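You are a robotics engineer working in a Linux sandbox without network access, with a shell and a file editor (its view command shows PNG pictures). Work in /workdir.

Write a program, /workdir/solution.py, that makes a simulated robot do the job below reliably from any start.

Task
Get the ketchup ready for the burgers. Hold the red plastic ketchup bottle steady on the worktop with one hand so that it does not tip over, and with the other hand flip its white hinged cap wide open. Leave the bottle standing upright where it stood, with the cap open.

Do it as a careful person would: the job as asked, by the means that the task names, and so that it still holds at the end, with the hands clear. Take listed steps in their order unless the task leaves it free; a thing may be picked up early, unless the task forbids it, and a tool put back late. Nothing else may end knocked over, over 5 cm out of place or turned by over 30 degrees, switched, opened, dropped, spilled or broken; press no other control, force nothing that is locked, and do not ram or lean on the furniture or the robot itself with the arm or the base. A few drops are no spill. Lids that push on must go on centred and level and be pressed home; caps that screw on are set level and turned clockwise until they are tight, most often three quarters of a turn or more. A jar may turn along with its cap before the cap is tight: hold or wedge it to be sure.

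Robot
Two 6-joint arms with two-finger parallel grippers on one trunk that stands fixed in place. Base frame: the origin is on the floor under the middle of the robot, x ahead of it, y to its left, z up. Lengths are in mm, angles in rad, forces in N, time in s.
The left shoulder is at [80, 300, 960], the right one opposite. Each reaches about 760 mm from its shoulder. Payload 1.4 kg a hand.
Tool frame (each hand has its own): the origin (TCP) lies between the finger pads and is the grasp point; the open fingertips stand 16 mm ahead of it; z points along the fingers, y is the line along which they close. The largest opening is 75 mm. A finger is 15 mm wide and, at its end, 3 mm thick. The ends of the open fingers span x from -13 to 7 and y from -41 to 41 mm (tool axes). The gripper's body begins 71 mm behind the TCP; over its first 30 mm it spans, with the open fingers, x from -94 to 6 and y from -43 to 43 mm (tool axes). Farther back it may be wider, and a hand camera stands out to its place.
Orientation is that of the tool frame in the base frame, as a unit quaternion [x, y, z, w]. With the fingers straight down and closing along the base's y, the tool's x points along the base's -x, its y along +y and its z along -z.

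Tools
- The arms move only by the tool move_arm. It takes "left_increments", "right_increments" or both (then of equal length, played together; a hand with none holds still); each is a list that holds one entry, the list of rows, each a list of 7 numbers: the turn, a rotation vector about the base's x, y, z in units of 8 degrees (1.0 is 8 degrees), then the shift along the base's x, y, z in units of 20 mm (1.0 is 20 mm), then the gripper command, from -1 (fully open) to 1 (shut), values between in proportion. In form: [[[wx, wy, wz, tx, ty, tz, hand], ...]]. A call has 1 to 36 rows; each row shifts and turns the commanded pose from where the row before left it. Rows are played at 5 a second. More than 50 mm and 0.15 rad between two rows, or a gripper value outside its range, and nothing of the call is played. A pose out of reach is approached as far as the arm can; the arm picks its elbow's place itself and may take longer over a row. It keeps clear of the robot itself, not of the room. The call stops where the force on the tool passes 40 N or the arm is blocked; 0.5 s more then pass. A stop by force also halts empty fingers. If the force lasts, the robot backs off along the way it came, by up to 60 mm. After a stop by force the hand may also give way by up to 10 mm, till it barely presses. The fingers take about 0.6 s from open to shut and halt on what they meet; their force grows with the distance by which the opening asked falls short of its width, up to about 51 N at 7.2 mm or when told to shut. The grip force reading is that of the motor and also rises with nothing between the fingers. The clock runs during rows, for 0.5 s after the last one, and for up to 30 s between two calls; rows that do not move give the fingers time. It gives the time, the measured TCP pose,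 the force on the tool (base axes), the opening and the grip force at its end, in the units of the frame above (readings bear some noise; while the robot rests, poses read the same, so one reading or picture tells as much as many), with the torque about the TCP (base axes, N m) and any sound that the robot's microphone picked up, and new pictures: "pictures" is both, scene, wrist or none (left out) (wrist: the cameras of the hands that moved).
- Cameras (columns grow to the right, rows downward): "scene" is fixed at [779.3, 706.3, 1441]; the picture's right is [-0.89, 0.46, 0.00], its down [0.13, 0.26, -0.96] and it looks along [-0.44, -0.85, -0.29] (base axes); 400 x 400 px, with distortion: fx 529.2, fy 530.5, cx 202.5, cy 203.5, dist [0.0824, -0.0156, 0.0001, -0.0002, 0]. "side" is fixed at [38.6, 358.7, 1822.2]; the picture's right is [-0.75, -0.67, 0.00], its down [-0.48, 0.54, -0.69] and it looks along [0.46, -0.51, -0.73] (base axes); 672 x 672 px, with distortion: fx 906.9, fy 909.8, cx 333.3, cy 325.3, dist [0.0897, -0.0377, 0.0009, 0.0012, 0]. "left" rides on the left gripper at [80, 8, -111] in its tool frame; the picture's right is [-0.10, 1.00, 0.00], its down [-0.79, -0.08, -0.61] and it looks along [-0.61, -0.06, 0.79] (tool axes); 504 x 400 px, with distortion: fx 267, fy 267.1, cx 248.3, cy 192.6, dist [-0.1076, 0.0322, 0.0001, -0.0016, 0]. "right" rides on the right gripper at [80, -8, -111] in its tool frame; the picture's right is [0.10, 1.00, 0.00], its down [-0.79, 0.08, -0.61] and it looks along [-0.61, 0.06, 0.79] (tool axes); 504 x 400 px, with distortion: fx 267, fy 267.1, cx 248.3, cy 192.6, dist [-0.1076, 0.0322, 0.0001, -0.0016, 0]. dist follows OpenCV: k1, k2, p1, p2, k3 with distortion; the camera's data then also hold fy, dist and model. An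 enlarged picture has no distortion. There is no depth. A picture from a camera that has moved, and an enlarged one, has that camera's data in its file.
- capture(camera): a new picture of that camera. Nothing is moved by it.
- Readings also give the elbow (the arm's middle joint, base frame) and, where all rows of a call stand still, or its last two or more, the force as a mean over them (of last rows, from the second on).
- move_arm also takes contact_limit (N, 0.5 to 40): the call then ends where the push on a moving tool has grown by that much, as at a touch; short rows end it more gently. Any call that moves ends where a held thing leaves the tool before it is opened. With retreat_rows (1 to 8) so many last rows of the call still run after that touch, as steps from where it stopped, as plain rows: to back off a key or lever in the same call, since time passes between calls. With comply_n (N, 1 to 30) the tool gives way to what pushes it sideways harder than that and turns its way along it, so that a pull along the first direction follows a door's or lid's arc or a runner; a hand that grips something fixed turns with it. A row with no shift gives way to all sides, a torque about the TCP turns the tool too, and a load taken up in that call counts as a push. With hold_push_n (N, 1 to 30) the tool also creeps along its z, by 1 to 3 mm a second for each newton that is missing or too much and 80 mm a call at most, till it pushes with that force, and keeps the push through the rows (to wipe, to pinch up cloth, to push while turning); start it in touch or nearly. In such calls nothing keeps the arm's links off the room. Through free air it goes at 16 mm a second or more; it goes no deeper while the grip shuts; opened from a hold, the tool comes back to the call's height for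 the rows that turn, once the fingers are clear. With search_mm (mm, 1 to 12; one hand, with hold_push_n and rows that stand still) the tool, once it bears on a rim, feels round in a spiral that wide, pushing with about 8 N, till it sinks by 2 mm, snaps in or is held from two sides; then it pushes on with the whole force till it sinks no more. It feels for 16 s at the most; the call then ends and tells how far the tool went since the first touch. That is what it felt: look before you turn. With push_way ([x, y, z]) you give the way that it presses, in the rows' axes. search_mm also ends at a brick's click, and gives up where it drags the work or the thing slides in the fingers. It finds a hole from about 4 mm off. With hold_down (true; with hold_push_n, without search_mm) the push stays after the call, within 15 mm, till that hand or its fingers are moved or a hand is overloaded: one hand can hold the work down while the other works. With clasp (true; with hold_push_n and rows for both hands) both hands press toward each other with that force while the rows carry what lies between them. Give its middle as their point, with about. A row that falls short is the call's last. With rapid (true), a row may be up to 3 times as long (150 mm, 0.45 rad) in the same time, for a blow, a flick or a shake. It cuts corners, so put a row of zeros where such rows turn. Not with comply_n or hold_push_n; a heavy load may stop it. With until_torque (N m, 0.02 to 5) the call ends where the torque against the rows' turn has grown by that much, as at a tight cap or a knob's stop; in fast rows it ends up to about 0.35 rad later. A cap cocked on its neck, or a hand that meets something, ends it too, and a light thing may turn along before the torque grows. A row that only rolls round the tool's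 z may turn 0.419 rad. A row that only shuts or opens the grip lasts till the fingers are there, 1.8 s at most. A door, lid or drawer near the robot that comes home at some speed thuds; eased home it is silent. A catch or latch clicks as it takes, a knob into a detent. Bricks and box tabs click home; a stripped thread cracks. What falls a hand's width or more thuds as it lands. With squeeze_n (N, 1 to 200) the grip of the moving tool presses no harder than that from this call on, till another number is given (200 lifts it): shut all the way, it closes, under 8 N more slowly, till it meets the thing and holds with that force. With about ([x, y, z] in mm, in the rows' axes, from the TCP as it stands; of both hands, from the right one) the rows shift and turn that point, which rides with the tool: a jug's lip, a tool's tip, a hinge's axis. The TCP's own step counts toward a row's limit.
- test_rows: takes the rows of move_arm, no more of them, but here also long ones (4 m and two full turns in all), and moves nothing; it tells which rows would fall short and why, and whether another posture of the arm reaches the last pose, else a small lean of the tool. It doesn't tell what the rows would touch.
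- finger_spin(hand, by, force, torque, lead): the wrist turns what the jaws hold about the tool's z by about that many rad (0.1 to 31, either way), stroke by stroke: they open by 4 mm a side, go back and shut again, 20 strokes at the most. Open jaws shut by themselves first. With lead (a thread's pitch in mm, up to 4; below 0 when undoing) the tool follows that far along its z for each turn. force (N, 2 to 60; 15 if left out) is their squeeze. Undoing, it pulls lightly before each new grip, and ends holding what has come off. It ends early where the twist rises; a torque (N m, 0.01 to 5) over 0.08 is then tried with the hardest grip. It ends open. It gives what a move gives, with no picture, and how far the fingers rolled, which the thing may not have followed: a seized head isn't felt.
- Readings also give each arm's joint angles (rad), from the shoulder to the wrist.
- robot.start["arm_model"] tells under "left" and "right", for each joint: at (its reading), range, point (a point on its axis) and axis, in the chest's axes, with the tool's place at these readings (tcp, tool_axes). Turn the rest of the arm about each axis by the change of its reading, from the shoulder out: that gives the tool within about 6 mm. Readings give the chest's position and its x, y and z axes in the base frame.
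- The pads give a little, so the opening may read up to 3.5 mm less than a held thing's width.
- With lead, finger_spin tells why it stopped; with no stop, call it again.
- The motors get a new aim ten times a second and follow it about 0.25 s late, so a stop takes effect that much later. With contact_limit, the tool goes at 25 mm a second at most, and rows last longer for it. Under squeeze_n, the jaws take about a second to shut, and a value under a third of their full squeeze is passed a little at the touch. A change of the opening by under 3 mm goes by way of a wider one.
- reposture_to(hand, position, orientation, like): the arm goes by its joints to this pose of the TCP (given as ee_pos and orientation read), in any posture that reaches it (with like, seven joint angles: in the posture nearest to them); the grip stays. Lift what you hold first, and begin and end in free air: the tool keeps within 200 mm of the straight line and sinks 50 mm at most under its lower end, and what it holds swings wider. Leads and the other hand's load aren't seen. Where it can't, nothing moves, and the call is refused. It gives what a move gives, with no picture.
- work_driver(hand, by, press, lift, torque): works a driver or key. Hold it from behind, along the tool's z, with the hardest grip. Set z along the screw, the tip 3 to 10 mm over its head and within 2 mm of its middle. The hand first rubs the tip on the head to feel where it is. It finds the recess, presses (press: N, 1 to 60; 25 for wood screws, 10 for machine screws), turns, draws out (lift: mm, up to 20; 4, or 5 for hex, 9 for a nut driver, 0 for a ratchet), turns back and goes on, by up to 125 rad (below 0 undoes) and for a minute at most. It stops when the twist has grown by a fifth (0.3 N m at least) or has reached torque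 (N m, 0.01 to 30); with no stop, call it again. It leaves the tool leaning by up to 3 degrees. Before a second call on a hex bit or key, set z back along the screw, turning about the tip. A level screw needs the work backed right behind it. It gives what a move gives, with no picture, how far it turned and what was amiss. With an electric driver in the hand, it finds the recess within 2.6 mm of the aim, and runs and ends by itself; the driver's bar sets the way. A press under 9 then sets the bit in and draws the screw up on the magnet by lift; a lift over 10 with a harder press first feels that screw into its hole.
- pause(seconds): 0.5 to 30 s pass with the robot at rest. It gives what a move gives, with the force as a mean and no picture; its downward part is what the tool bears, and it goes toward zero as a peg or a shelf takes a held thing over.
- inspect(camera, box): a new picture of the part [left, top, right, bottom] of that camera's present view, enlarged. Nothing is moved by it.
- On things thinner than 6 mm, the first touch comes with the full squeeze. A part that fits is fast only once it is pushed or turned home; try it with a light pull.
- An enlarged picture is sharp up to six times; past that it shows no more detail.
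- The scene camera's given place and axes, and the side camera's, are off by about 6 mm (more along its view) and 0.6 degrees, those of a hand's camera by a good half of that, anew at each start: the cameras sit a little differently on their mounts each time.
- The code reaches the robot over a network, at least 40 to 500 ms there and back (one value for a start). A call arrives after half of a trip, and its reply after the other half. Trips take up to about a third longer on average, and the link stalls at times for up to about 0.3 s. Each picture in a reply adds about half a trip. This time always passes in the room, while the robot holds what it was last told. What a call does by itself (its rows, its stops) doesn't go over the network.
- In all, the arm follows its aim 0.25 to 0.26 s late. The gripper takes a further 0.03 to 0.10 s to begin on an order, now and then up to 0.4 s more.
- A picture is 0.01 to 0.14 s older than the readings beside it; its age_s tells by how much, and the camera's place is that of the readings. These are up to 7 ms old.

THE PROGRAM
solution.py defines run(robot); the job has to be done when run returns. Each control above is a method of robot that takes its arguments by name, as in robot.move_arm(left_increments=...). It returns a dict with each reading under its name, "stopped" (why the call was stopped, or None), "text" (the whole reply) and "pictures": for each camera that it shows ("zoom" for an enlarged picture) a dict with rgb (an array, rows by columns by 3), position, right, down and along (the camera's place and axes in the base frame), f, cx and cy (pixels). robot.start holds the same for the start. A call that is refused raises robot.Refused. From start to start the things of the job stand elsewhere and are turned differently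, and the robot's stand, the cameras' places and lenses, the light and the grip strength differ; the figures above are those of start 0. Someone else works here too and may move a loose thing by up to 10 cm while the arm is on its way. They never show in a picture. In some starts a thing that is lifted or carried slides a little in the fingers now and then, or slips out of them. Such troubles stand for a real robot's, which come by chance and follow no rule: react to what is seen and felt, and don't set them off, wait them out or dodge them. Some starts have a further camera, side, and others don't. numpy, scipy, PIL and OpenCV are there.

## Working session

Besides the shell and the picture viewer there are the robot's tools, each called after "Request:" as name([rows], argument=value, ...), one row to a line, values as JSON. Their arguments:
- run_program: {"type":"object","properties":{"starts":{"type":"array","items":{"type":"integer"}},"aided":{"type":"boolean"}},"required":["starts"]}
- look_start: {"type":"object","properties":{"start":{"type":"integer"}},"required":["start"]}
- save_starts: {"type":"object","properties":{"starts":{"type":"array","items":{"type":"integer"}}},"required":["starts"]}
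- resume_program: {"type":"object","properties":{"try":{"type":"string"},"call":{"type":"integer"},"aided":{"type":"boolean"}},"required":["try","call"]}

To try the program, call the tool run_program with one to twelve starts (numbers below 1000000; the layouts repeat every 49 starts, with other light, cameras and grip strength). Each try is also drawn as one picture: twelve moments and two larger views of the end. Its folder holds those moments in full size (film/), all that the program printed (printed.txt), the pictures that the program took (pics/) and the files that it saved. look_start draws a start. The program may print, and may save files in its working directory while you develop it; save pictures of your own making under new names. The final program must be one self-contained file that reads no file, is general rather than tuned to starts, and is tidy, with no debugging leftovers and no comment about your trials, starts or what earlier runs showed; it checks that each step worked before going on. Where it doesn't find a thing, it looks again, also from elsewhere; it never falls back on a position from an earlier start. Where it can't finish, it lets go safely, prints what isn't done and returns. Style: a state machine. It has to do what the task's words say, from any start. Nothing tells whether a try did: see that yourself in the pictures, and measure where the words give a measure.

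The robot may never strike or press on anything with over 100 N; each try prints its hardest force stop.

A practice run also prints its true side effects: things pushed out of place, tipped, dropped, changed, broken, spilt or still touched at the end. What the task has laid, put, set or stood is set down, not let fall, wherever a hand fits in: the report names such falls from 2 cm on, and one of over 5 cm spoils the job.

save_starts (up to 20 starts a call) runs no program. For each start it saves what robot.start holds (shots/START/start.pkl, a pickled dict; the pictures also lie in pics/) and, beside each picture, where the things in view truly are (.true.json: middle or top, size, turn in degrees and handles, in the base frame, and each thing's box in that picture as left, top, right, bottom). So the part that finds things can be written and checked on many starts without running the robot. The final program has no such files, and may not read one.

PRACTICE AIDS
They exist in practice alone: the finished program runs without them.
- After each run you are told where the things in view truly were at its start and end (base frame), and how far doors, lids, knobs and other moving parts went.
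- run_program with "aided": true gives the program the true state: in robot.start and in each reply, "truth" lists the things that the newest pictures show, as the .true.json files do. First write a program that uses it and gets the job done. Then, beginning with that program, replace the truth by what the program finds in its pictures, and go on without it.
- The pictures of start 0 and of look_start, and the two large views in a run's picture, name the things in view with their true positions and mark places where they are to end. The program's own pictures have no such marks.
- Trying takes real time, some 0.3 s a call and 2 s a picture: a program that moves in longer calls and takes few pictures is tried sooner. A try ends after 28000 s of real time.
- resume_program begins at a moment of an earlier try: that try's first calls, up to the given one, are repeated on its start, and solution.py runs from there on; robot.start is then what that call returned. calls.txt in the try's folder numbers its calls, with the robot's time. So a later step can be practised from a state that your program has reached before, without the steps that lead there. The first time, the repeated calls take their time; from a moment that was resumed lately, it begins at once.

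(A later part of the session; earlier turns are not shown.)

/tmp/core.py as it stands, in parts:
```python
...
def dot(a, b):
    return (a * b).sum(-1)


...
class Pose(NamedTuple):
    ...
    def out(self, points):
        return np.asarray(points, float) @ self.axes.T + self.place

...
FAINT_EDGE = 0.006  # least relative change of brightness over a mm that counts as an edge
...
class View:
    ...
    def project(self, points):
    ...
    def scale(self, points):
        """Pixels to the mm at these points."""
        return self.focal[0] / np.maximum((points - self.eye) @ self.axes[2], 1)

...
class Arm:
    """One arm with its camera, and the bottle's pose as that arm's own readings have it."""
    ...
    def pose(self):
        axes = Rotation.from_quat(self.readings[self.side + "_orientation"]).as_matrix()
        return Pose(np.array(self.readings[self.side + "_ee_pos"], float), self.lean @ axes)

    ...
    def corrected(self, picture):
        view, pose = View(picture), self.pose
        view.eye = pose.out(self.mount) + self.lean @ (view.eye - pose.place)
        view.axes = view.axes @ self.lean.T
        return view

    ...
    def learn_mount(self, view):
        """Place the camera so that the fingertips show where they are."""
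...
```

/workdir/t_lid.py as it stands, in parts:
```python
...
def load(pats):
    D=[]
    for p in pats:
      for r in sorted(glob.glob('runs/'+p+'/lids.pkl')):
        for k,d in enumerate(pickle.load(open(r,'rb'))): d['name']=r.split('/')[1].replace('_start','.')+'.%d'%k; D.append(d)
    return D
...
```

```bash
cd /workdir; cat > t_mount.py <<'E'
import sys,glob,pickle,os; sys.path.insert(0,'/tmp')
from core import *
from multiprocessing import Pool
np.set_printoptions(suppress=True,precision=1,linewidth=200)
def one(f):
    L=pickle.load(open(f,'rb')); out=[]
    for side in ('left','right'):
        rd={}; M=[]
        for n,kw,r in L:
            rd.update(r)
            if side in (r.get('pictures') or {}) and rd[side+'_grip_width']>72:
                a=Arm(None,side,rd); a.learn_mount(a.corrected(r['pictures'][side])); M.append(a.mount if a.mount.any() else a.mount*np.nan)
        M=np.array(M); med=np.nanmedian(M,0); out.append((f.split('/')[1],side,med,np.linalg.norm(M-med,axis=1)[:5],M[0]-med))
    return out
with Pool() as p: R=sum(p.map(one,sorted(glob.glob('runs/04[89]*/out.pkl'))),[])
E=np.array([r[3] for r in R]); print('rms of mount',np.sqrt(np.mean([r[2]**2 for r in R],0)),np.mean([r[2] for r in R],0)); print('rejected',np.isnan(E).sum(0),'>3',(E>3).sum(0),'median',np.nanmedian(E,0),len(E))
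for r in R:
    if not (r[3][:4]<3).all(): print(*r)
E
python3 t_mount.py
```

```text
rms of mount [3.3 2.6 3.9] [-0.4 -0.6 -0.2]
rejected [ 5 12  5 17 12] >3 [ 1 15  8  6  5] median [0.6 7.6 0.6 0.6 0.7] 36
048_start16 left [-2.8 -1.4 -3. ] [0.2 nan 0.3 0.5 0.7] [-0.1  0.1 -0.2]
048_start16 right [ 0.9  0.6 -4.3] [0.5 nan 0.4 7.6 0.3] [-0.4  0.4 -0. ]
048_start24 left [-3.  -2.6 -0.2] [0.7 2.2 0.4 nan 0.8] [ 0.7 -0.2  0.1]
048_start24 right [-4.6  4.5  1. ] [nan nan nan nan 0.7] [nan nan nan]
048_start31 left [ 4.4 -2.8 -9.2] [ 1.1 15.  17.8  nan  0.9] [ 1.  -0.4 -0.3]
048_start31 right [ 3.2  0.1 -3. ] [1.1 0.9 nan nan nan] [ 1.  -0.5  0.1]
048_start43 left [ 0.4 -2.  -2.8] [ 0.7 15.2  9.2  9.5  7.7] [ 0.3  0.1 -0.7]
048_start43 right [-2.3  0.2  3.4] [ 0.6 10.1  0.2  0.3  0.2] [-0.3 -0.3  0.4]
048_start48 left [-0.7 -5.   9.7] [0.4 5.5 0.6 0.3 0.2] [0.  0.4 0.1]
048_start48 right [ 0.3 -1.4  3. ] [1.8 8.2 0.  nan nan] [-1.4  0.3  1.2]
048_start5 left [-5.1  1.9  8. ] [0.3 0.5 0.1 nan nan] [0.2 0.  0.2]
048_start5 right [3.8 3.7 0.9] [ 1.5 12.1  0.8  0.3  0.6] [ 1.   0.1 -1.1]
048_start7 left [ 4.4 -0.2 -4.5] [0.8 nan 1.3 nan 7.9] [ 0.8  0.  -0.1]
048_start7 right [-0.   1.6 -1.9] [1.  9.6 nan nan nan] [-0.5  0.4 -0.8]
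048_start9 left [ 0.8  1.8 -1.5] [0.2 8.2 0.5 1.2 0.4] [ 0.   0.2 -0.1]
048_start9 right [-2.5  1.1 -1. ] [ nan 11.4  4.8  nan  nan] [nan nan nan]
049_start10 left [-2.7 -1.9 -1.5] [0.6 0.6 3.3 4.8 0.5] [ 0.5  0.1 -0.3]
049_start10 right [ 0.2 -2.8  0.7] [0.  nan 6.3 nan 6.1] [0. 0. 0.]
049_start11 left [-1.4 -3.2  1.3] [0.2 8.9 0.3 0.2 0.6] [ 0.  -0.1 -0.2]
049_start11 right [ 1.   0.3 -4.2] [0.6 nan nan nan 0.3] [-0.3 -0.   0.6]
049_start15 left [ 2.9  2.8 -3.1] [nan 0.4 0.7 3.1 nan] [nan nan nan]
049_start15 right [ 6.1 -2.8 -7.3] [0.2 nan 0.3 nan nan] [-0.   0.1  0.1]
049_start17 left [ 1.3 -3.9 -2.9] [ nan  7.5  0.6 16.2  nan] [nan nan nan]
049_start17 right [-0.8 -1.  -0.8] [0.5 nan 0.4 0.5 0.5] [ 0.4 -0.2 -0.3]
049_start18 left [-4.2 -3.6  0.1] [0.2 7.7 0.2 0.1 0.7] [-0.  -0.   0.2]
049_start18 right [ 1.7  2.9 -1.4] [ 0.6 13.5  0.4  nan 15.5] [-0.3 -0.2 -0.4]
049_start19 left [-3.9 -3.3  2.4] [0.3 0.6 9.2 1.  1.9] [ 0.3 -0.  -0.1]
049_start19 right [-8.7 -3.4  8. ] [0.7 nan 0.3 0.2 2.4] [ 0.4 -0.6  0. ]
049_start20 right [ 6.8 -2.2 -5.1] [ 0.4  0.9 10.6  nan  nan] [ 0.1  0.2 -0.3]
049_start21 left [-1.4  1.3  0.9] [nan 0.6 0.6 nan 0.9] [nan nan nan]
049_start21 right [-3.1  1.2  4.7] [ 1.2 16.5  0.5  0.8  0.1] [ 0.5 -1.1  0.2]
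049_start22 left [-1.9 -4.1  0.8] [0.5 nan 0.5 0.5 nan] [-0.2 -0.4 -0. ]
049_start22 right [-2.3  1.7  1.4] [0.7 nan nan nan nan] [-0.1  0.1  0.7]
049_start8 left [-0.3 -2.6  0. ] [ 6.5  6.7  4.5 10.7  nan] [ 6.1 -0.2 -2.3]
049_start8 right [-1.5  3.7  1.9] [1.3 nan 0.9 nan 0.2] [ 0.6 -1.2 -0.1]
```

```bash
cd /workdir; cat > t_mount2.py <<'E'
import sys,glob,pickle,os; sys.path.insert(0,'/tmp')
from core import *
D=[]
for f in sorted(glob.glob('runs/04[789]*/out.pkl')):
    L=pickle.load(open(f,'rb'))
    for side in ('left','right'):
        rd={}; M=[]; P=[]
        for n,kw,r in L:
            rd.update(r)
            if side in (r.get('pictures') or {}) and rd[side+'_grip_width']>72:
                a=Arm(None,side,rd); a.learn_mount(a.corrected(r['pictures'][side]))
                if a.mount.any(): M.append(a.mount)
                P.append(({k:v for k,v in rd.items() if k.startswith(side)},r['pictures'][side]))
        M=np.array(M); nb=np.linalg.norm(M[:,None]-M,axis=2)<1.5; k=nb.sum(1).argmax()
        D.append(dict(name=f.split('/')[1],side=side,mount=M[nb[k]].mean(0),n=nb[k].sum(),pics=P[:5]))
pickle.dump(D,open('/tmp/mount.pkl','wb'))
ims=[]
for side in ('left','right'):
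  for sg in (-1,1):
    acc=[]
    for d in D:
        if d['side']!=side or d['n']<3: continue
        for rd,p in d['pics']:
            a=Arm(None,side,rd); a.mount=d['mount']; v=a.corrected(p); w=a.width/2; c=v.project(a.pose.out([6.1,sg*(w+1.95),16]))
            acc.append(cv2.getRectSubPix(p['rgb'],(101,101),(float(c[0]),float(c[1])+30)).astype(float))
    im=cv2.resize((255*(np.mean(acc,0)/255)**.6).astype(np.uint8),None,fx=4,fy=4,interpolation=cv2.INTER_CUBIC)
    for q,col in (([6.1,0,16],(0,0,255)),([6.1,3,16],(0,0,255)),([-4,0,16],(0,255,0)),([-17,0,3.5],(0,255,0)),([6.1,0,-4],(255,0,0)),([6.1,10.5,-4],(0,255,255))):
        u=(v.project(a.pose.out([q[0],sg*(w+q[1]),q[2]]))-c+[50.5,20.5])*4; cv2.circle(im,(int(u[0]),int(u[1])),3,col,-1)
    ims.append(im)
cv2.imwrite('pics/a.png',np.hstack(ims)); print(len(D),[int(d['n']) for d in D])
E
python3 t_mount2.py
```

```text
56 [3, 3, 1, 1, 11, 2, 12, 2, 2, 3, 2, 5, 2, 8, 3, 6, 4, 5, 4, 4, 6, 8, 3, 3, 5, 4, 9, 6, 6, 1, 3, 12, 3, 6, 6, 4, 16, 2, 10, 6, 6, 5, 3, 10, 9, 9, 5, 8, 16, 4, 5, 9, 11, 4, 2, 10]
```

View /workdir/pics/a.png

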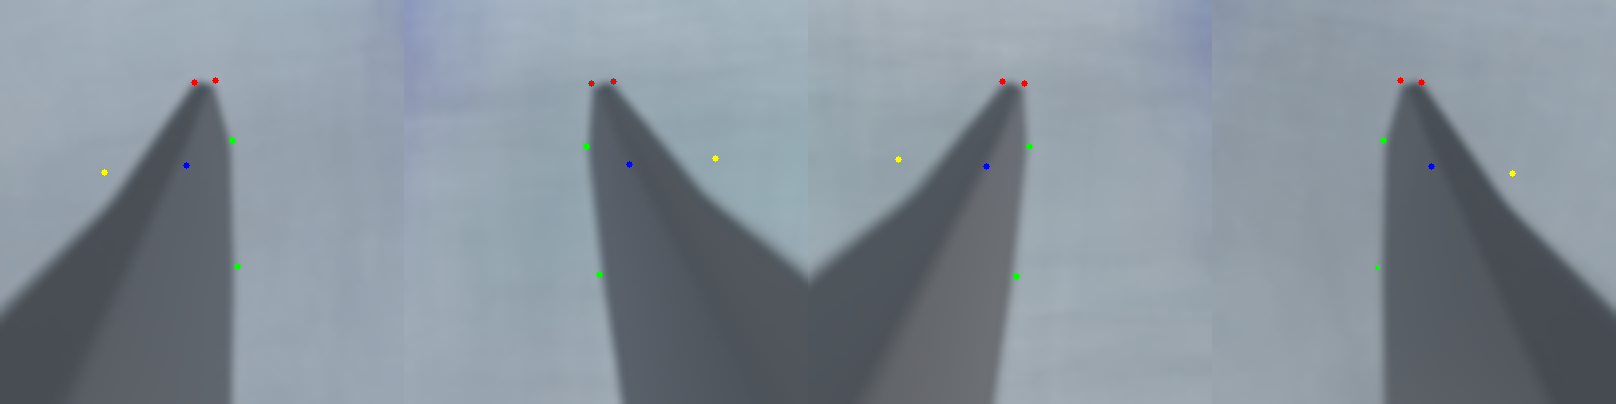

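```bash
cd /workdir; cat > t_mount3.py <<'E'
import sys,pickle,time; sys.path.insert(0,'/tmp')
from core import *
from multiprocessing import Pool
np.set_printoptions(suppress=True,precision=2,linewidth=200)
D=pickle.load(open('/tmp/mount.pkl','rb'))
class Edges:
    def __init__(self, view, point, faint=FAINT_EDGE):
        self.size, self.scale = view.size, view.scale(point)
        image = np.log(cv2.GaussianBlur(view.rgb.astype(np.float32), (0, 0), 0.55 * self.scale) + 20)
        right, down = (cv2.Sobel(image, -1, *order) * self.scale / 8 for order in ((1, 0), (0, 1)))
        grain = -((right + 1j * down) ** 2).mean(2)
        self.grain = grain / (np.abs(grain) + faint ** 2)
    def support(self, ends):
        along = (ends[..., 1, :] - ends[..., 0, :]) @ [1, 1j] / self.scale
        u, v = np.clip(ends.mean(-2) + 0.5, 0, self.size - 1).astype(int).T
        match = np.maximum((self.grain[v, u].T * np.exp(-2j * np.angle(along))).real, 0) ** 4
        return dot(match - 0.27, np.abs(along))
def pairs(F,w):
    line=np.vstack([np.linspace(a,b,int(np.linalg.norm(b-a)/2.5)+1,endpoint=False) for a,b in zip(F,F[1:])])+[0,w/2,0]
    p=np.stack([line[:-1],line[1:]],1); return np.vstack([p,p*[1,-1,1]])
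F=np.array([[-17,.3,3.5],[-4,.3,16],[6.1,.4,16],[6.1,2.8,16],[6.1,7.3,-9],[6.1,14,-22]])
def est(a):
    i,k,F,faint,T=a; d=D[i]; rd,p=d['pics'][k]; arm=Arm(None,d['side'],rd); v=arm.corrected(p); pose=arm.pose; E=Edges(v,pose.place,faint); P=pairs(F,arm.width); m=np.zeros(3)
    for step,n in ((1.75,8),(.6,5)):
        S=m+step*np.array(list(product(range(-n,n+1),repeat=3))); s=E.support(v.project(pose.out(P-S[:,None,None]))); m=np.average(S,0,np.exp((s-s.max())/T))
    return np.r_[m,s.max()]
if __name__=='__main__':
    G=[]
    for d in D:
        if d['n']>=4:
            for rd,p in d['pics'][::2]:
                arm=Arm(None,d['side'],rd); arm.mount=d['mount']; v=arm.corrected(p); G.append((Edges(v,arm.pose.place,.3),v,arm.pose,arm.width))
    f=lambda F:np.mean([E.support(v.project(pose.out(pairs(F,w)))) for E,v,pose,w in G]); best=f(F)
    for st in (1,.5,.5,.25,.25):
        for i in range(6):
            for s in (st,-st):
                Q=F.copy(); Q[i,1]+=s; x=f(Q)
                if x>best: best,F=x,Q
    print(F[:,1],best); del G
    with Pool() as p:
      for faint,T in ((.006,3),(.03,3),(.1,3)):
        t=time.time(); R=np.array(p.map(est,[(i,k,F,faint,T) for i in range(len(D)) for k in (0,1,2)])).reshape(len(D),3,4); ok=np.array([d['n']>=4 for d in D])
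        e=R[...,:3]-np.array([d['mount'] for d in D])[:,None]; dev=np.linalg.norm(R[...,:3]-np.median(R[...,:3],1)[:,None],axis=2)
        print(faint,T,'bias',np.median(e[ok],(0,1)),'sd',e[ok,0].std(0),'dev max',np.sort(dev,0)[-3:].T.ravel(),'min support',R[...,3].min(0),'%.2fs'%((time.time()-t)*2/len(D)/3))
E
python3 t_mount3.py
```

```text
[ 0.55  0.55  0.65  2.8   6.8  11.5 ] -10.869591564874122
0.006 3 bias [-0.09 -0.05  1.41] sd [0.43 0.42 0.39] dev max [1.2  1.24 1.37 1.57 1.9  2.05 1.43 1.49 1.82] min support [69.37 47.74 47.28] 0.14s
0.03 3 bias [ 0.   -0.03  0.88] sd [0.41 0.43 0.35] dev max [0.88 1.07 1.54 1.61 1.69 1.74 1.39 1.44 1.73] min support [65.94 35.42 37.3 ] 0.14s
0.1 3 bias [ 0.03 -0.05  0.34] sd [0.4  0.43 0.37] dev max [ 1.02  1.12  1.15  1.71  2.89 13.94  3.08  3.29  6.4 ] min support [46.44 14.98  0.42] 0.15s
```

```bash
cd /workdir; ls; wc -l solution.py src/*; cat mkfinal.sh mk3.sh
```

```text
dev
geo.py
grid.py
hold.py
kin0.py
lidsheet.py
lidshow.py
mk.sh
mk2.sh
mk3.sh
mkfinal.sh
mkneck.py
mksig.py
mont.py
multi.py
pics
res.py
runs
shape.py
sheet.py
shots
solution.py
src
start0
summ.py
t_depth.py
t_find.py
t_find2.py
t_gap.py
t_gap2.py
t_lay.py
t_lay2.py
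t_lid.py
t_lid2.py
t_lid3.py
t_mount.py
t_mount2.py
t_mount3.py
t_neck.py
t_neck2.py
t_plan.py
t_plan2.py
tips.py
trace.py
   923 solution.py
    79 src/a_head.py
    43 src/b_lid.py
   320 src/b_vision.py
   184 src/c_arm.py
   344 src/d_job.py
   227 src/old_d_job.py
    12 src/x_1.py
    12 src/x_2.py
    15 src/x_3.py
    56 src/x_base.py
    36 src/y_dev.py
    38 src/y_pb.py
    13 src/y_plan.py
     6 src/y_r1.py
    24 src/y_r2.py
    14 src/y_r3.py
    13 src/y_r4.py
     6 src/y_r5.py
    12 src/y_r6.py
    41 src/y_r7.py
    35 src/y_r8.py
    48 src/y_rand.py
    48 src/y_rs.py
    18 src/y_seq.py
   106 src/y_tmp.py
    10 src/y_u.py
    17 src/z_log.py
  2700 total
#!/bin/bash
cat src/a_head.py src/b_vision.py src/c_arm.py src/d_job.py > /tmp/core.py; grep -v 'self.note(\|self.tilt_note(' /tmp/core.py > solution.py; python3 -c "import solution"
#!/bin/bash
cat src/a_head.py src/b_vision.py src/c_arm.py src/d_job.py > /tmp/core.py; cat /tmp/core.py src/z_log.py src/${1:-y_dev}.py > solution.py; python3 -c "import solution"
```

```bash
cd /workdir; cat src/a_head.py src/b_vision.py
```

```text
"""Hold the ketchup bottle with one hand and flip its cap wide open with the other.

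Lengths are in mm, angles in degrees, forces in N. The bottle's own frame has its origin in the
middle of the foot, x along the broad side, z up, the cap's tab toward -y and its hinge toward +y.
"""
from collections import Counter
from enum import Enum, auto
from itertools import product
from typing import NamedTuple

import cv2
import numpy as np
from scipy.interpolate import PchipInterpolator
from scipy.ndimage import map_coordinates
from scipy.spatial.transform import Rotation

UP = np.array([0.0, 0.0, 1.0])


# ---------------------------------------------------------------- geometry

def unit(v):
    return v / (np.linalg.norm(v, axis=-1, keepdims=True) + 1e-12)


def dot(a, b):
    return (a * b).sum(-1)


def wrap(angle):
    return (angle + 180) % 360 - 180


def level(heading):
    return np.array([np.cos(np.radians(heading)), np.sin(np.radians(heading)), 0.0])


def heading_of(v):
    return np.degrees(np.arctan2(v[1], v[0]))


def turned(axis, angle):
    return Rotation.from_euler(axis, angle, degrees=True).as_matrix()


def tool_axes(heading, pitch, roll=0.0):
    """Axes of a hand that points along heading and pitch degrees below the level."""
    return Rotation.from_euler("ZYZ", [heading, 90 + pitch, roll], degrees=True).as_matrix()


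class Pose(NamedTuple):
    place: np.ndarray
    axes: np.ndarray

    def out(self, points):
        return np.asarray(points, float) @ self.axes.T + self.place

    def into(self, points):
        return (np.asarray(points, float) - self.place) @ self.axes

    def way_to(self, goal):
        turn = Rotation.from_matrix(goal.axes @ self.axes.T).as_rotvec(degrees=True)
        return turn, goal.place - self.place

    def halfway_to(self, goal):
        turn, shift = self.way_to(goal)
        half_turn = Rotation.from_rotvec(turn / 2, degrees=True).as_matrix()
        return Pose(self.place + shift / 2, half_turn @ self.axes)

    def shifted(self, shift):
        return Pose(self.place + shift, self.axes)

    def spun(self, angle):
        return Pose(self.place, self.axes @ turned("z", angle))

    @property
    def yaw(self):
        return heading_of(self.axes[:, 0])


# ---------------------------------------------------------------- the bottle's shape

# height, half width, half depth and squareness of the body's cross-sections
SECTIONS = np.array([
    [0, 36.0, 23.0, 2.6], [5, 40.3, 24.9, 2.65], [20, 40.6, 25.7, 2.65], [40, 40.8, 26.2, 2.65],
    [60, 38.7, 25.6, 2.65], [75, 37.5, 25.1, 2.65], [90, 39.4, 25.6, 2.65],
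    [110, 40.8, 25.9, 2.65], [128, 40.0, 25.3, 2.65], [140, 35.3, 22.3, 2.65],
    [152, 29.0, 19.8, 2.5], [165, 22.2, 19.8, 2.2], [175, 17.6, 17.8, 2.0], [182, 16.8, 16.8, 2.0]])
SECTION_AT = PchipInterpolator(SECTIONS[:, 0], SECTIONS[:, 1:])
# side (sign of y), lower edge, upper edge and share of the width; the larger is under the tab
LABELS = ((-1, 25.5, 112.0, 0.949), (1, 30.0, 98.9, 0.880))
CAP_RADIUS = 20.0
SHOULDER = 135.0
COLLAR_FOOT, COLLAR_TOP = 181.0, 197.0
HINGE = np.array([0.0, 20.5, 198.5])
LID_RIMS = (-1.0, 9.5)  # heights of the shut lid's lower and upper rim over the hinge


def skin(z, bearing):
    a, b, n = np.moveaxis(SECTION_AT(z), -1, 0)
    r = (np.abs(np.cos(bearing) / a) ** n + np.abs(np.sin(bearing) / b) ** n) ** (-1 / n)
    return np.stack([r * np.cos(bearing), r * np.sin(bearing), z + 0 * r], -1)


def skin_and_normal(z, bearing):
    p = skin(z, bearing)
    return p, unit(np.cross(skin(z, bearing + 1e-3) - p, skin(z + 0.05, bearing) - p))


def label_span(z, share):
    a, b, n = np.moveaxis(SECTION_AT(z), -1, 0)
    return np.arctan2(a * share, b * (1 - share ** n) ** (1 / n))


def border_lines():
    """Points where the red ends on the skin, with normal, tangent and the way out of the red."""
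    lines = [(np.full(56, 2.0), np.linspace(-np.pi, np.pi, 56, endpoint=False), -1, 0)]
    for side, low, high, share in LABELS:
        z, across = np.linspace(low + 3, high - 3, 24), np.linspace(-0.95, 0.95, 24)
        middle = side * np.pi / 2
        lines += [(z, middle + s * label_span(z, share), 0, -s) for s in (1, -1)]
        lines += [(np.full(24, h), middle + across * label_span(h, share), s, 0)
                  for h, s in ((low, 1), (high, -1))]
    parts = []
    for z, bearing, rise, swing in lines:
        p, normal = skin_and_normal(z, bearing)
        out = skin(z + 0.1 * rise, bearing + 0.002 * swing) - p
        parts.append([p, normal, np.gradient(p, axis=0), out])
    return np.concatenate(parts, axis=1)


SKIN = skin_and_normal(np.arange(3, COLLAR_FOOT, 2.0)[:, None], np.linspace(0, 2 * np.pi, 121)[None])
BORDERS = border_lines()


def red_outline(eye):
    """Edges of the red as seen from eye (bottle frame): points and the way out of the red."""
    p, n = SKIN
    facing = dot(eye - p, n)
    i, j = np.nonzero(facing[:, :-1] * facing[:, 1:] < 0)
    share = (facing[i, j] / (facing[i, j] - facing[i, j + 1]))[:, None]
    rim, rim_out = (a[i, j] + share * (a[i, j + 1] - a[i, j]) for a in (p, n))
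    bare = np.ones(len(rim), bool)
    for side, low, high, width in LABELS:
        bearing = np.abs(np.arctan2(rim[:, 0], side * rim[:, 1]))
        bare &= ((rim[:, 2] < low - 2) | (rim[:, 2] > high + 2)
                 | (bearing > label_span(rim[:, 2], width) + 0.25))

    p, n, tangent, out = BORDERS
    view = unit(eye - p)
    across = np.cross(tangent, view)
    across *= np.sign(dot(across, out))[:, None]
    shown = dot(unit(view[:, :2]), unit(n[:, :2])) > 0.3
    points, ways = np.vstack([rim[bare], p[shown]]), np.vstack([rim_out[bare], across[shown]])

    radius = SECTIONS[-1, 1]
    if eye[2] > COLLAR_FOOT:
        radius = CAP_RADIUS
        rise = (COLLAR_FOOT - points[:, 2:]) / (eye[2] - points[:, 2:])
        clear = np.linalg.norm((points + (eye - points) * rise)[:, :2], axis=1) > radius + 1.5
        points, ways = points[clear], ways[clear]
    bearing = np.arctan2(eye[1], eye[0]) + np.linspace(-0.85, 0.85, 30)
    collar = np.c_[radius * np.cos(bearing), radius * np.sin(bearing), np.full(30, COLLAR_FOOT)]
    across = np.cross(np.gradient(collar, axis=0), eye - collar)
    return np.vstack([points, collar]), unit(np.vstack([ways, across * np.sign(across[:, 2:])]))


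def lid_outline(eye, angle, clear=0.0):
    """Pairs of points along those edges of the lid that eye (bottle frame) sees clear of the collar."""
    lid = Pose(HINGE, turned("x", -angle))
    middle = -HINGE * [0, 1, 0]
    sight = lid.into(eye) - middle
    outward = np.array([level(bearing) for bearing in range(0, 361, 6)])
    ring = middle + CAP_RADIUS * outward
    near = outward[1:] @ sight > CAP_RADIUS
    low, high = LID_RIMS
    lines = [(ring + low * UP, near | (sight[2] < low)), (ring + high * UP, near | (sight[2] > high))]
    lines += [(point + np.linspace(low, high, 5)[:, None] * UP, slice(None))
              for point in ring[1:][near != np.roll(near, -1)]]
    pairs = lid.out(np.vstack([np.stack([line[:-1], line[1:]], 1)[shown] for line, shown in lines]))
    x, y, z = (pairs[:, :1] + unit(eye - pairs[:, :1]) * np.arange(0, 90, 1.5)[:, None]).T
    behind_collar = (np.hypot(x, y) < CAP_RADIUS + 2) & (z < COLLAR_TOP + clear)
    return pairs[~behind_collar.any(0)]


# ---------------------------------------------------------------- seeing

RED = 0.24  # least (R - G) / (R + G + B) of the bottle's plastic
GOOD_FIT = 0.42  # least share of the outline that has to lie on red edges
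FAIR_FIT = 0.28  # the same for the neck, which the grip bends
SCANT_FIT = 0.18  # the same with the bottle between the fingers
FAINT_EDGE = 0.006  # least relative change of brightness over a mm that counts as an edge


def sample(image, uv):
    return map_coordinates(image, [uv[..., 1], uv[..., 0]], order=1, mode="nearest")


class View:
    """A picture with its camera."""

    def __init__(self, picture):
        self.rgb = picture["rgb"]
        self.eye = np.array(picture["position"], float)
        self.axes = np.array([picture["right"], picture["down"], picture["along"]], float)
        self.focal = np.array([picture["f"], picture.get("fy", picture["f"])])
        self.centre = np.array([picture["cx"], picture["cy"]])
        self.dist = np.array(picture.get("dist", np.zeros(5)), float)
        self.size = np.array(self.rgb.shape[1::-1])
        smooth = cv2.GaussianBlur(self.rgb.astype(np.float32), (0, 0), 0.8)
        self.red = smooth[..., 0] - 1.25 * smooth[..., 1]
        self.redness = (smooth[..., 0] - smooth[..., 1]) / (smooth.sum(2) + 20)

    def project(self, points):
        q = (np.asarray(points) - self.eye) @ self.axes.T
        x, y = np.moveaxis(q[..., :2] / np.maximum(q[..., 2:], 1), -1, 0)
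        k1, k2, p1, p2, k3 = self.dist
        r2 = np.minimum(x * x + y * y, 2.5)
        k = 1 + r2 * (k1 + r2 * (k2 + r2 * k3))
        bent = [x * k + 2 * p1 * x * y + p2 * (r2 + 2 * x * x),
                y * k + 2 * p2 * x * y + p1 * (r2 + 2 * y * y)]
        return np.stack(bent, -1) * self.focal + self.centre

    def rays(self, uv):
        flat = (np.asarray(uv, float).reshape(-1, 1, 2) - self.centre) / self.focal
        xy = cv2.undistortPoints(flat, np.eye(3), self.dist).reshape(-1, 2)
        return unit(np.c_[xy, np.ones(len(xy))] @ self.axes)

    def scale(self, points):
        """Pixels to the mm at these points."""
        return self.focal[0] / np.maximum((points - self.eye) @ self.axes[2], 1)

    def inside(self, uv, margin=3):
        return ((uv > margin) & (uv < self.size - 1 - margin)).all(-1)


def red_edge_offsets(view, points, ways, reach):
    """Seek the end of the red along each way: offset in mm, way in the picture, whether found."""
    uv, scale = view.project(points), view.scale(points)
    tangent = view.project(points + 0.2 * np.cross(ways, unit(points - view.eye))) - uv
    across = unit(np.c_[tangent[:, 1], -tangent[:, 0]])
    across *= np.sign(dot(across, view.project(points + 0.2 * ways) - uv))[:, None]
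    span = int(reach * np.median(scale) + 2)
    steps = np.arange(-span - 4, span + 4.01, 0.5)
    track = uv[:, None] + across[:, None] * steps[None, :, None]
    red, redness = sample(view.red, track), sample(view.redness, track)
    steps, track = steps[8:-8], track[:, 8:-8]
    drop, before, after = red[:, 6:-10] - red[:, 10:-6], redness[:, 2:-14], redness[:, 14:-2]
    deeper = sample(view.redness, track - (across * 3 * scale[:, None])[:, None])
    edge = ((np.maximum(deeper, before) > 0.22) & (before > 0.14) & (drop > 5)
            & (after < np.minimum(0.6 * before, 0.25)) & view.inside(track))
    row = np.arange(len(points))
    best = np.argmax(np.where(edge, drop, -1) * (1 - 0.4 * np.abs(steps) / span), 1)
    found = edge[row, best] & (best > 0) & (best < len(steps) - 1)
    best = np.clip(best, 1, len(steps) - 2)
    a, b, c = drop[row, best - 1], drop[row, best], drop[row, best + 1]
    pixels = steps[best] + 0.5 * np.clip((a - c) / (2 * np.minimum(a - 2 * b + c, -1e-6)), -1, 1)
    return pixels / scale, across, found


def shown_outline(view, bottle, above):
    points, ways = red_outline(bottle.into(view.eye))
    keep = (points[:, 2] >= above) & view.inside(view.project(bottle.out(points)))
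    return bottle.out(points[keep]), ways[keep] @ bottle.axes.T


def fit_bottle(view, bottle, doubt, reaches=(8, 8, 6, 4, 3, 2, 1.5, 1.5), above=0.0):
    """Lay the bottle's outline on the red edges; gives its pose and the share of edges that fit.

    doubt is how far the given pose may be off: shift, tilt and yaw.
    """
    shift, tilt, yaw = doubt
    stiffness = 1 / np.r_[[shift] * 3, np.radians([tilt, tilt, yaw])] ** 2
    pivot = np.array([0, 0, (above + COLLAR_FOOT) / 2])
    total = np.zeros(6)
    for reach in reaches:
        points, ways = shown_outline(view, bottle, above)
        if len(points) < 30:
            return bottle, 0.0
        offsets, across, found = red_edge_offsets(view, points, ways, reach)
        if found.sum() < 15:
            return bottle, 0.0
        middle, uv = bottle.out(pivot), view.project(points)
        slope = np.stack([dot(view.project(points + 0.1 * e) - uv, across) for e in np.eye(3)], 1)
        slope *= 10 / view.scale(points)[:, None]
        jacobian, offsets = np.c_[slope, np.cross(points - middle, slope)][found], offsets[found]
        prior, step = stiffness * reach ** 2, np.zeros(6)
        for width in (0.6, 0.6, 0.25, 0.25, 0.25, 0.25):
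            weighed = jacobian.T / (1 + ((offsets - jacobian @ step) / (reach * width)) ** 2) ** 2
            step = np.linalg.solve(weighed @ jacobian + np.diag(prior),
                                   weighed @ offsets - prior * total)
        total += step
        axes = Rotation.from_rotvec(step[3:]).as_matrix() @ bottle.axes
        bottle = Pose(middle + step[:3] - axes @ pivot, axes)
    return bottle, np.sum(np.abs(offsets - jacobian @ step) < 0.8) / len(points)


def slide_bottle(view, bottle, span, above=0.0):
    """Shift the bottle, across the view mostly, to where its outline best encloses red."""
    points, ways = (a[::3] for a in shown_outline(view, bottle, above))
    if len(points) < 10:
        return bottle
    ahead = unit(points.mean(0) - view.eye)
    aside = unit(np.cross(ahead, UP))
    steps = np.arange(-span, span + 0.1, 3)
    grid = np.array(np.meshgrid(steps, steps, [-0.3 * span, 0, 0.3 * span])).reshape(3, -1).T
    shifts = grid @ np.array([aside, np.cross(aside, ahead), ahead])
    mask = cv2.GaussianBlur((view.redness > RED).astype(np.float32), (0, 0), 1.5)
    inner, outer = (view.project(points + s * ways + shifts[:, None]) for s in (-3, 3))
    score = (sample(mask, inner) - sample(mask, outer)) * (view.inside(inner) & view.inside(outer))
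    return Pose(bottle.place + shifts[np.argmax(score.sum(1))], bottle.axes)


def red_patches(view):
    """For the largest red patches: level direction, breadth and rise of the top (as slopes)."""
    _, patch, stats, _ = cv2.connectedComponentsWithStats((view.redness > RED).astype(np.uint8))
    area = stats[:, cv2.CC_STAT_AREA]
    for k in 1 + np.argsort(-area[1:])[:3]:
        if area[k] >= 100:
            rays = view.rays(np.argwhere(patch == k)[:, ::-1])
            ahead = unit(rays.mean(0) * [1, 1, 0])
            aside, rise = np.array([np.cross(UP, ahead), UP]) @ rays.T / (rays @ ahead)
            yield ahead, np.ptp(aside) + 3 / view.focal[0], rise.max()


def tab_evidence(view, bottle):
    """Above zero if the taller label, which is under the tab, lies where this pose has it."""
    evidence = 0.0
    for side in (-1, 1):
        bearing = side * np.pi / 2 + np.linspace(-0.9, 0.9, 19)
        p, n = skin_and_normal(np.array([[102.5], [104.0], [105.5]]), bearing[None])
        uv = view.project(bottle.out(p))
        weight = np.maximum(dot(unit(bottle.into(view.eye) - p), n) - 0.15, 0) * view.inside(uv)
        evidence += side * np.mean(weight * np.sign(sample(view.redness, uv) - RED))
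    return evidence


def find_bottle(view, tilt):
    """Seek the bottle in the whole view; gives its pose or None."""
    doubt = (100, tilt, 25)
    for ahead, breadth, rise in red_patches(view):
        tries = []
        for yaw in range(0, 360, 20):
            axes = turned("z", yaw)
            distance = np.ptp(SKIN[0] @ axes.T @ np.cross(UP, ahead)) / breadth
            guess = Pose(view.eye + distance * (ahead + rise * UP) - COLLAR_FOOT * UP, axes)
            tries.append(fit_bottle(view, guess, doubt, (14, 10, 8, 6, 4, 2.5, 1.5)))
        bottle = max(tries, key=lambda t: t[1])[0]
        if tab_evidence(view, bottle) < 0:
            bottle = bottle.spun(180)
        bottle, share = fit_bottle(view, bottle, doubt)
        if share > GOOD_FIT:
            return bottle
    return None


def measure_lid(view, bottle, likely=(0, 150)):
    """The angle at which the lid's outline lies best along the picture's edges.

    Angles outside the likely range need more evidence.
    """
    scale = view.scale(bottle.out(HINGE))
    image = np.log(cv2.GaussianBlur(view.rgb.astype(np.float32), (0, 0), 0.55 * scale) + 20)
    right, down = (cv2.Sobel(image, -1, *order) * scale / 8 for order in ((1, 0), (0, 1)))
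    grain = -((right + 1j * down) ** 2).mean(2)  # each edge's direction, as a doubled angle
    grain /= np.abs(grain) + FAINT_EDGE ** 2
    shifts = np.array(list(product(range(-6, 7), repeat=2)))

    def score(angle, clear):
        ends = view.project(bottle.out(lid_outline(bottle.into(view.eye), angle, clear)))
        along = (ends[:, 1] - ends[:, 0]) @ [1, 1j] / scale
        u, v = np.clip(ends.mean(1) + scale * shifts[:, None] + 0.5, 0, view.size - 1).astype(int).T
        match = np.maximum((grain[v, u].T * np.exp(-2j * np.angle(along))).real, 0) ** 4
        return np.max((match - 0.27) @ np.abs(along) - 0.3 * dot(shifts, shifts))

    # The collar's upper edge would pass for a shut lid's lower one, so it counts only in the end.
    rough = max(range(0, 151, 3), key=lambda angle: score(angle, 4) + 10 * (likely[0] <= angle <= likely[1]))
    return max(range(max(rough - 9, 0), rough + 10, 3), key=lambda angle: score(angle, 0))


def fingertip_ray(view, guess):
    """Ray to the dark fingertip that should show near the point guess."""
    corner = view.project(guess).astype(int) - 22
    crop = view.rgb[corner[1]:corner[1] + 47, corner[0]:corner[0] + 44]
    grey = cv2.resize(crop, None, fx=8, fy=8, interpolation=cv2.INTER_CUBIC).mean(2)
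    grey = cv2.GaussianBlur(grey, (0, 0), 3)
    dark = grey < (np.percentile(grey, 4) + np.median(grey[:160])) / 2
    patch = cv2.connectedComponents(dark.astype(np.uint8))[1]
    rows, columns = np.nonzero(patch == 1 + np.bincount(patch[-1], minlength=2)[1:].argmax())
    tip = np.array([columns[rows < rows.min() + 16].mean() + 0.5, rows.min()])
    return view.rays(corner + tip / 8 - 0.5)[0]


def box_around(view, point, radius):
    """The part of the view that shows radius mm around point."""
    half = int(min(radius * view.scale(point), view.size.min() / 2))
    u, v = np.clip(view.project(point), half, view.size - half).astype(int).tolist()
    return [u - half, v - half, u + half, v + half]
```

```bash
cd /workdir; cat src/c_arm.py
```

```text
# ---------------------------------------------------------------- the arms

FULL_OPENING = 75.0
UPPER_ARM, FOREARM, WRIST_LINK = 264.0, 252.0, 74.0
WRIST_IN_TOOL = np.array([-44.0, 0.0, -166.3])


class Arm:
    """One arm with its camera, and the bottle's pose as that arm's own readings have it."""

    def __init__(self, robot, side, readings):
        self.robot, self.side, self.readings = robot, side, readings
        self.base = np.array([60.0, 300.0 if side == "left" else -300.0, 960.0])
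        self.opening = FULL_OPENING
        self.lean = np.eye(3)  # turns the orientation that is read into the true one
        self.mount = np.zeros(3)  # where the camera truly sits, from its given place (tool axes)
        self.bottle = None
        self.heading = self.pitch = 0.0  # how the hand points at the bottle, in the bottle's frame

    @property
    def pose(self):
        axes = Rotation.from_quat(self.readings[self.side + "_orientation"]).as_matrix()
        return Pose(np.array(self.readings[self.side + "_ee_pos"], float), self.lean @ axes)

    @property
    def width(self):
        return self.readings[self.side + "_grip_width"]

    def strain(self, pose):
        """Near 0 where the arm takes this pose with ease, from 1 on where it is at a limit."""
        wrist, ahead = pose.out(WRIST_IN_TOOL), pose.axes[:, 2]
        outward = unit((wrist - self.base) * [1, 1, 0])
        link = unit(dot(ahead, outward) * outward + ahead[2] * UP)
        span = wrist - WRIST_LINK * link - self.base - 20 * outward
        length = np.linalg.norm(span)
        cosine = (FOREARM ** 2 + length ** 2 - UPPER_ARM ** 2) / (2 * FOREARM * length)
        forearm = np.arctan2(span[2], dot(span, outward)) - np.arccos(np.clip(cosine, -1, 1))
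        bend = np.degrees(forearm - np.arctan2(link[2], dot(link, outward))) - 14
        aside = np.degrees(np.arccos(min(dot(link, ahead), 1)))
        return max((length - 450) / 60, (abs(bend) - 50) / 35, (aside - 45) / 38, 0.0)

    def play(self, steps, **options):
        """Play rows given as (turn, shift); gives why the call was stopped, or None."""
        grip = float(np.clip(1 - 2 * self.opening / FULL_OPENING, -1, 1))
        rows = [np.r_[np.asarray(turn) / 8, np.asarray(shift) / 20, grip].tolist()
                for turn, shift in steps]
        reply = self.robot.move_arm(**{self.side + "_increments": [rows]}, **options)
        self.readings.update(reply)
        return reply["stopped"]

    def shift(self, shifts, **options):
        return self.play([(np.zeros(3), shift) for shift in shifts], **options)

    def grip(self, opening, rows=1, **options):
        self.opening = opening
        return self.shift(np.zeros((rows, 3)), **options)

    def spread(self, opening):
        """Open the fingers; a stop by force halts them, so they are told again."""
        for _ in range(4):
            self.grip(opening)
            if self.width > opening - 3:
                return True
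        return False

    def follow(self, poses):
        return self.play([a.way_to(b) for a, b in zip(poses, poses[1:])])

    def move(self, goal, step=25.0, **options):
        turn, shift = self.pose.way_to(goal)
        rows = int(min(36, 1 + max(np.linalg.norm(shift) / step, np.linalg.norm(turn) / 6)))
        return self.play([(turn / rows, shift / rows)] * rows, **options)

    def settle(self, goal, within=1.5, tries=4, step=15.0):
        """The joints are soft, so the rest of the way is asked for again till the hand is there."""
        for _ in range(tries):
            self.move(goal, step)
            if np.linalg.norm(goal.place - self.pose.place) < within:
                break
        return np.linalg.norm(goal.place - self.pose.place)

    def corrected(self, picture):
        view, pose = View(picture), self.pose
        view.eye = pose.out(self.mount) + self.lean @ (view.eye - pose.place)
        view.axes = view.axes @ self.lean.T
        return view

    def look(self):
        return self.corrected(self.robot.capture(camera=self.side)["pictures"][self.side])

    def look_closer(self, view, point, radius):
        reply = self.robot.inspect(camera=self.side, box=box_around(view, point, radius))
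        return self.corrected(reply["pictures"]["zoom"])

    def learn_mount(self, view):
        """Place the camera so that the fingertips show where they are."""
        pose, total, moment = self.pose, np.zeros((3, 3)), np.zeros(3)
        for side in (-1, 1):
            tip = pose.out([6.1, side * (self.width / 2 + 1.95), 16])
            ray = fingertip_ray(view, tip)
            across = np.eye(3) - np.outer(ray, ray)
            total += across
            moment += across @ (tip - view.eye)
        shift = np.linalg.lstsq(total, moment, rcond=None)[0] @ pose.axes
        if np.linalg.norm(shift) < 15:
            self.mount = self.mount + shift

    def learn_lean(self, bottle):
        """The bottle stands upright, so the tilt that it shows is the hand's own."""
        tilt = Rotation.align_vectors([UP], [bottle.axes[:, 2]])[0].as_matrix()
        hand = self.pose.place
        self.lean = tilt @ self.lean
        self.bottle = Pose(hand + tilt @ (bottle.place - hand), tilt @ bottle.axes)

    def at(self, back, height, around=0.0):
        """Pose of the hand that points at the bottle's axis, back mm short of it."""
        heading = self.heading + around
        return Pose(self.bottle.out(height * UP - back * level(heading)),
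                    self.bottle.axes @ tool_axes(heading, self.pitch))

    def draw_back(self, back):
        """Draw a hand that is near the bottle straight back, to back mm short of its axis."""
        (place, axes), ahead = self.pose, self.bottle.axes @ level(self.heading)
        rest = back + dot(place - self.bottle.place, ahead)
        if rest > 0 and np.linalg.norm((place - self.bottle.place)[:2]) < 150:
            self.move(Pose(place - rest * ahead, axes), 15)

    def lookout(self, heading):
        """A pose near the robot, over the worktop's edge, from which the camera surveys it."""
        return Pose(self.base + 215 * level(heading) + 130 * UP, tool_axes(heading, 35))

    def retire(self):
        self.draw_back(90)
        self.move(self.lookout(heading_of(self.bottle.place - self.base)), 30)

    def seek(self, heading):
        """Seek the bottle around that heading; gives the evidence for its tab's side, or None."""
        for aside in (0, -20, 20):
            self.move(self.lookout(heading + aside), 40)
            view = self.look()
            bottle = find_bottle(view, 5)
            if bottle is not None:
                view = self.look_closer(view, bottle.out(100 * UP), 140)
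                bottle = find_bottle(view, 5)
            if bottle is not None:
                self.learn_lean(bottle)
                return tab_evidence(view, bottle)
        return None

    def sight(self, span, doubt):
        """The bottle's pose, if it shows within span mm of where it was."""
        view = self.look()
        bottle, share = fit_bottle(view, slide_bottle(view, self.bottle, span), doubt)
        enclosed = np.linalg.norm(self.bottle.into(self.pose.place)[:2]) < 40
        return bottle if share > (SCANT_FIT if enclosed else GOOD_FIT) else None

    def track(self, span):
        """Follow the bottle while it stands free; tells whether it is still there."""
        bottle = self.sight(span, np.array([15, 4, 6]) * span / 30)
        if bottle is not None:
            self.learn_lean(bottle)
        return bottle is not None

    def come_to(self, place):
        """Go to a place before the bottle, looking on the way; tells whether it is still there."""
        self.move(self.pose.halfway_to(self.at(*place)))
        if not self.track(40):
            return False
        self.move(self.at(*place))
        return self.track(40)

    def track_neck(self, span=15):
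        """Follow the neck, which gives way when the bottle is held; gives the close view or None."""
        view, doubt = self.look(), (span / 3, 3, 1)
        guess = slide_bottle(view, self.bottle, span, SHOULDER)
        guess = fit_bottle(view, guess, doubt, above=SHOULDER)[0]
        view = self.look_closer(view, guess.out(190 * UP), 65)
        bottle, share = fit_bottle(view, guess, doubt, (4, 3, 2, 1.5, 1.5), SHOULDER)
        if share < FAIR_FIT:
            return None
        self.bottle = self.bottle.shifted(bottle.out(COLLAR_FOOT * UP) - self.bottle.out(COLLAR_FOOT * UP))
        return view
```

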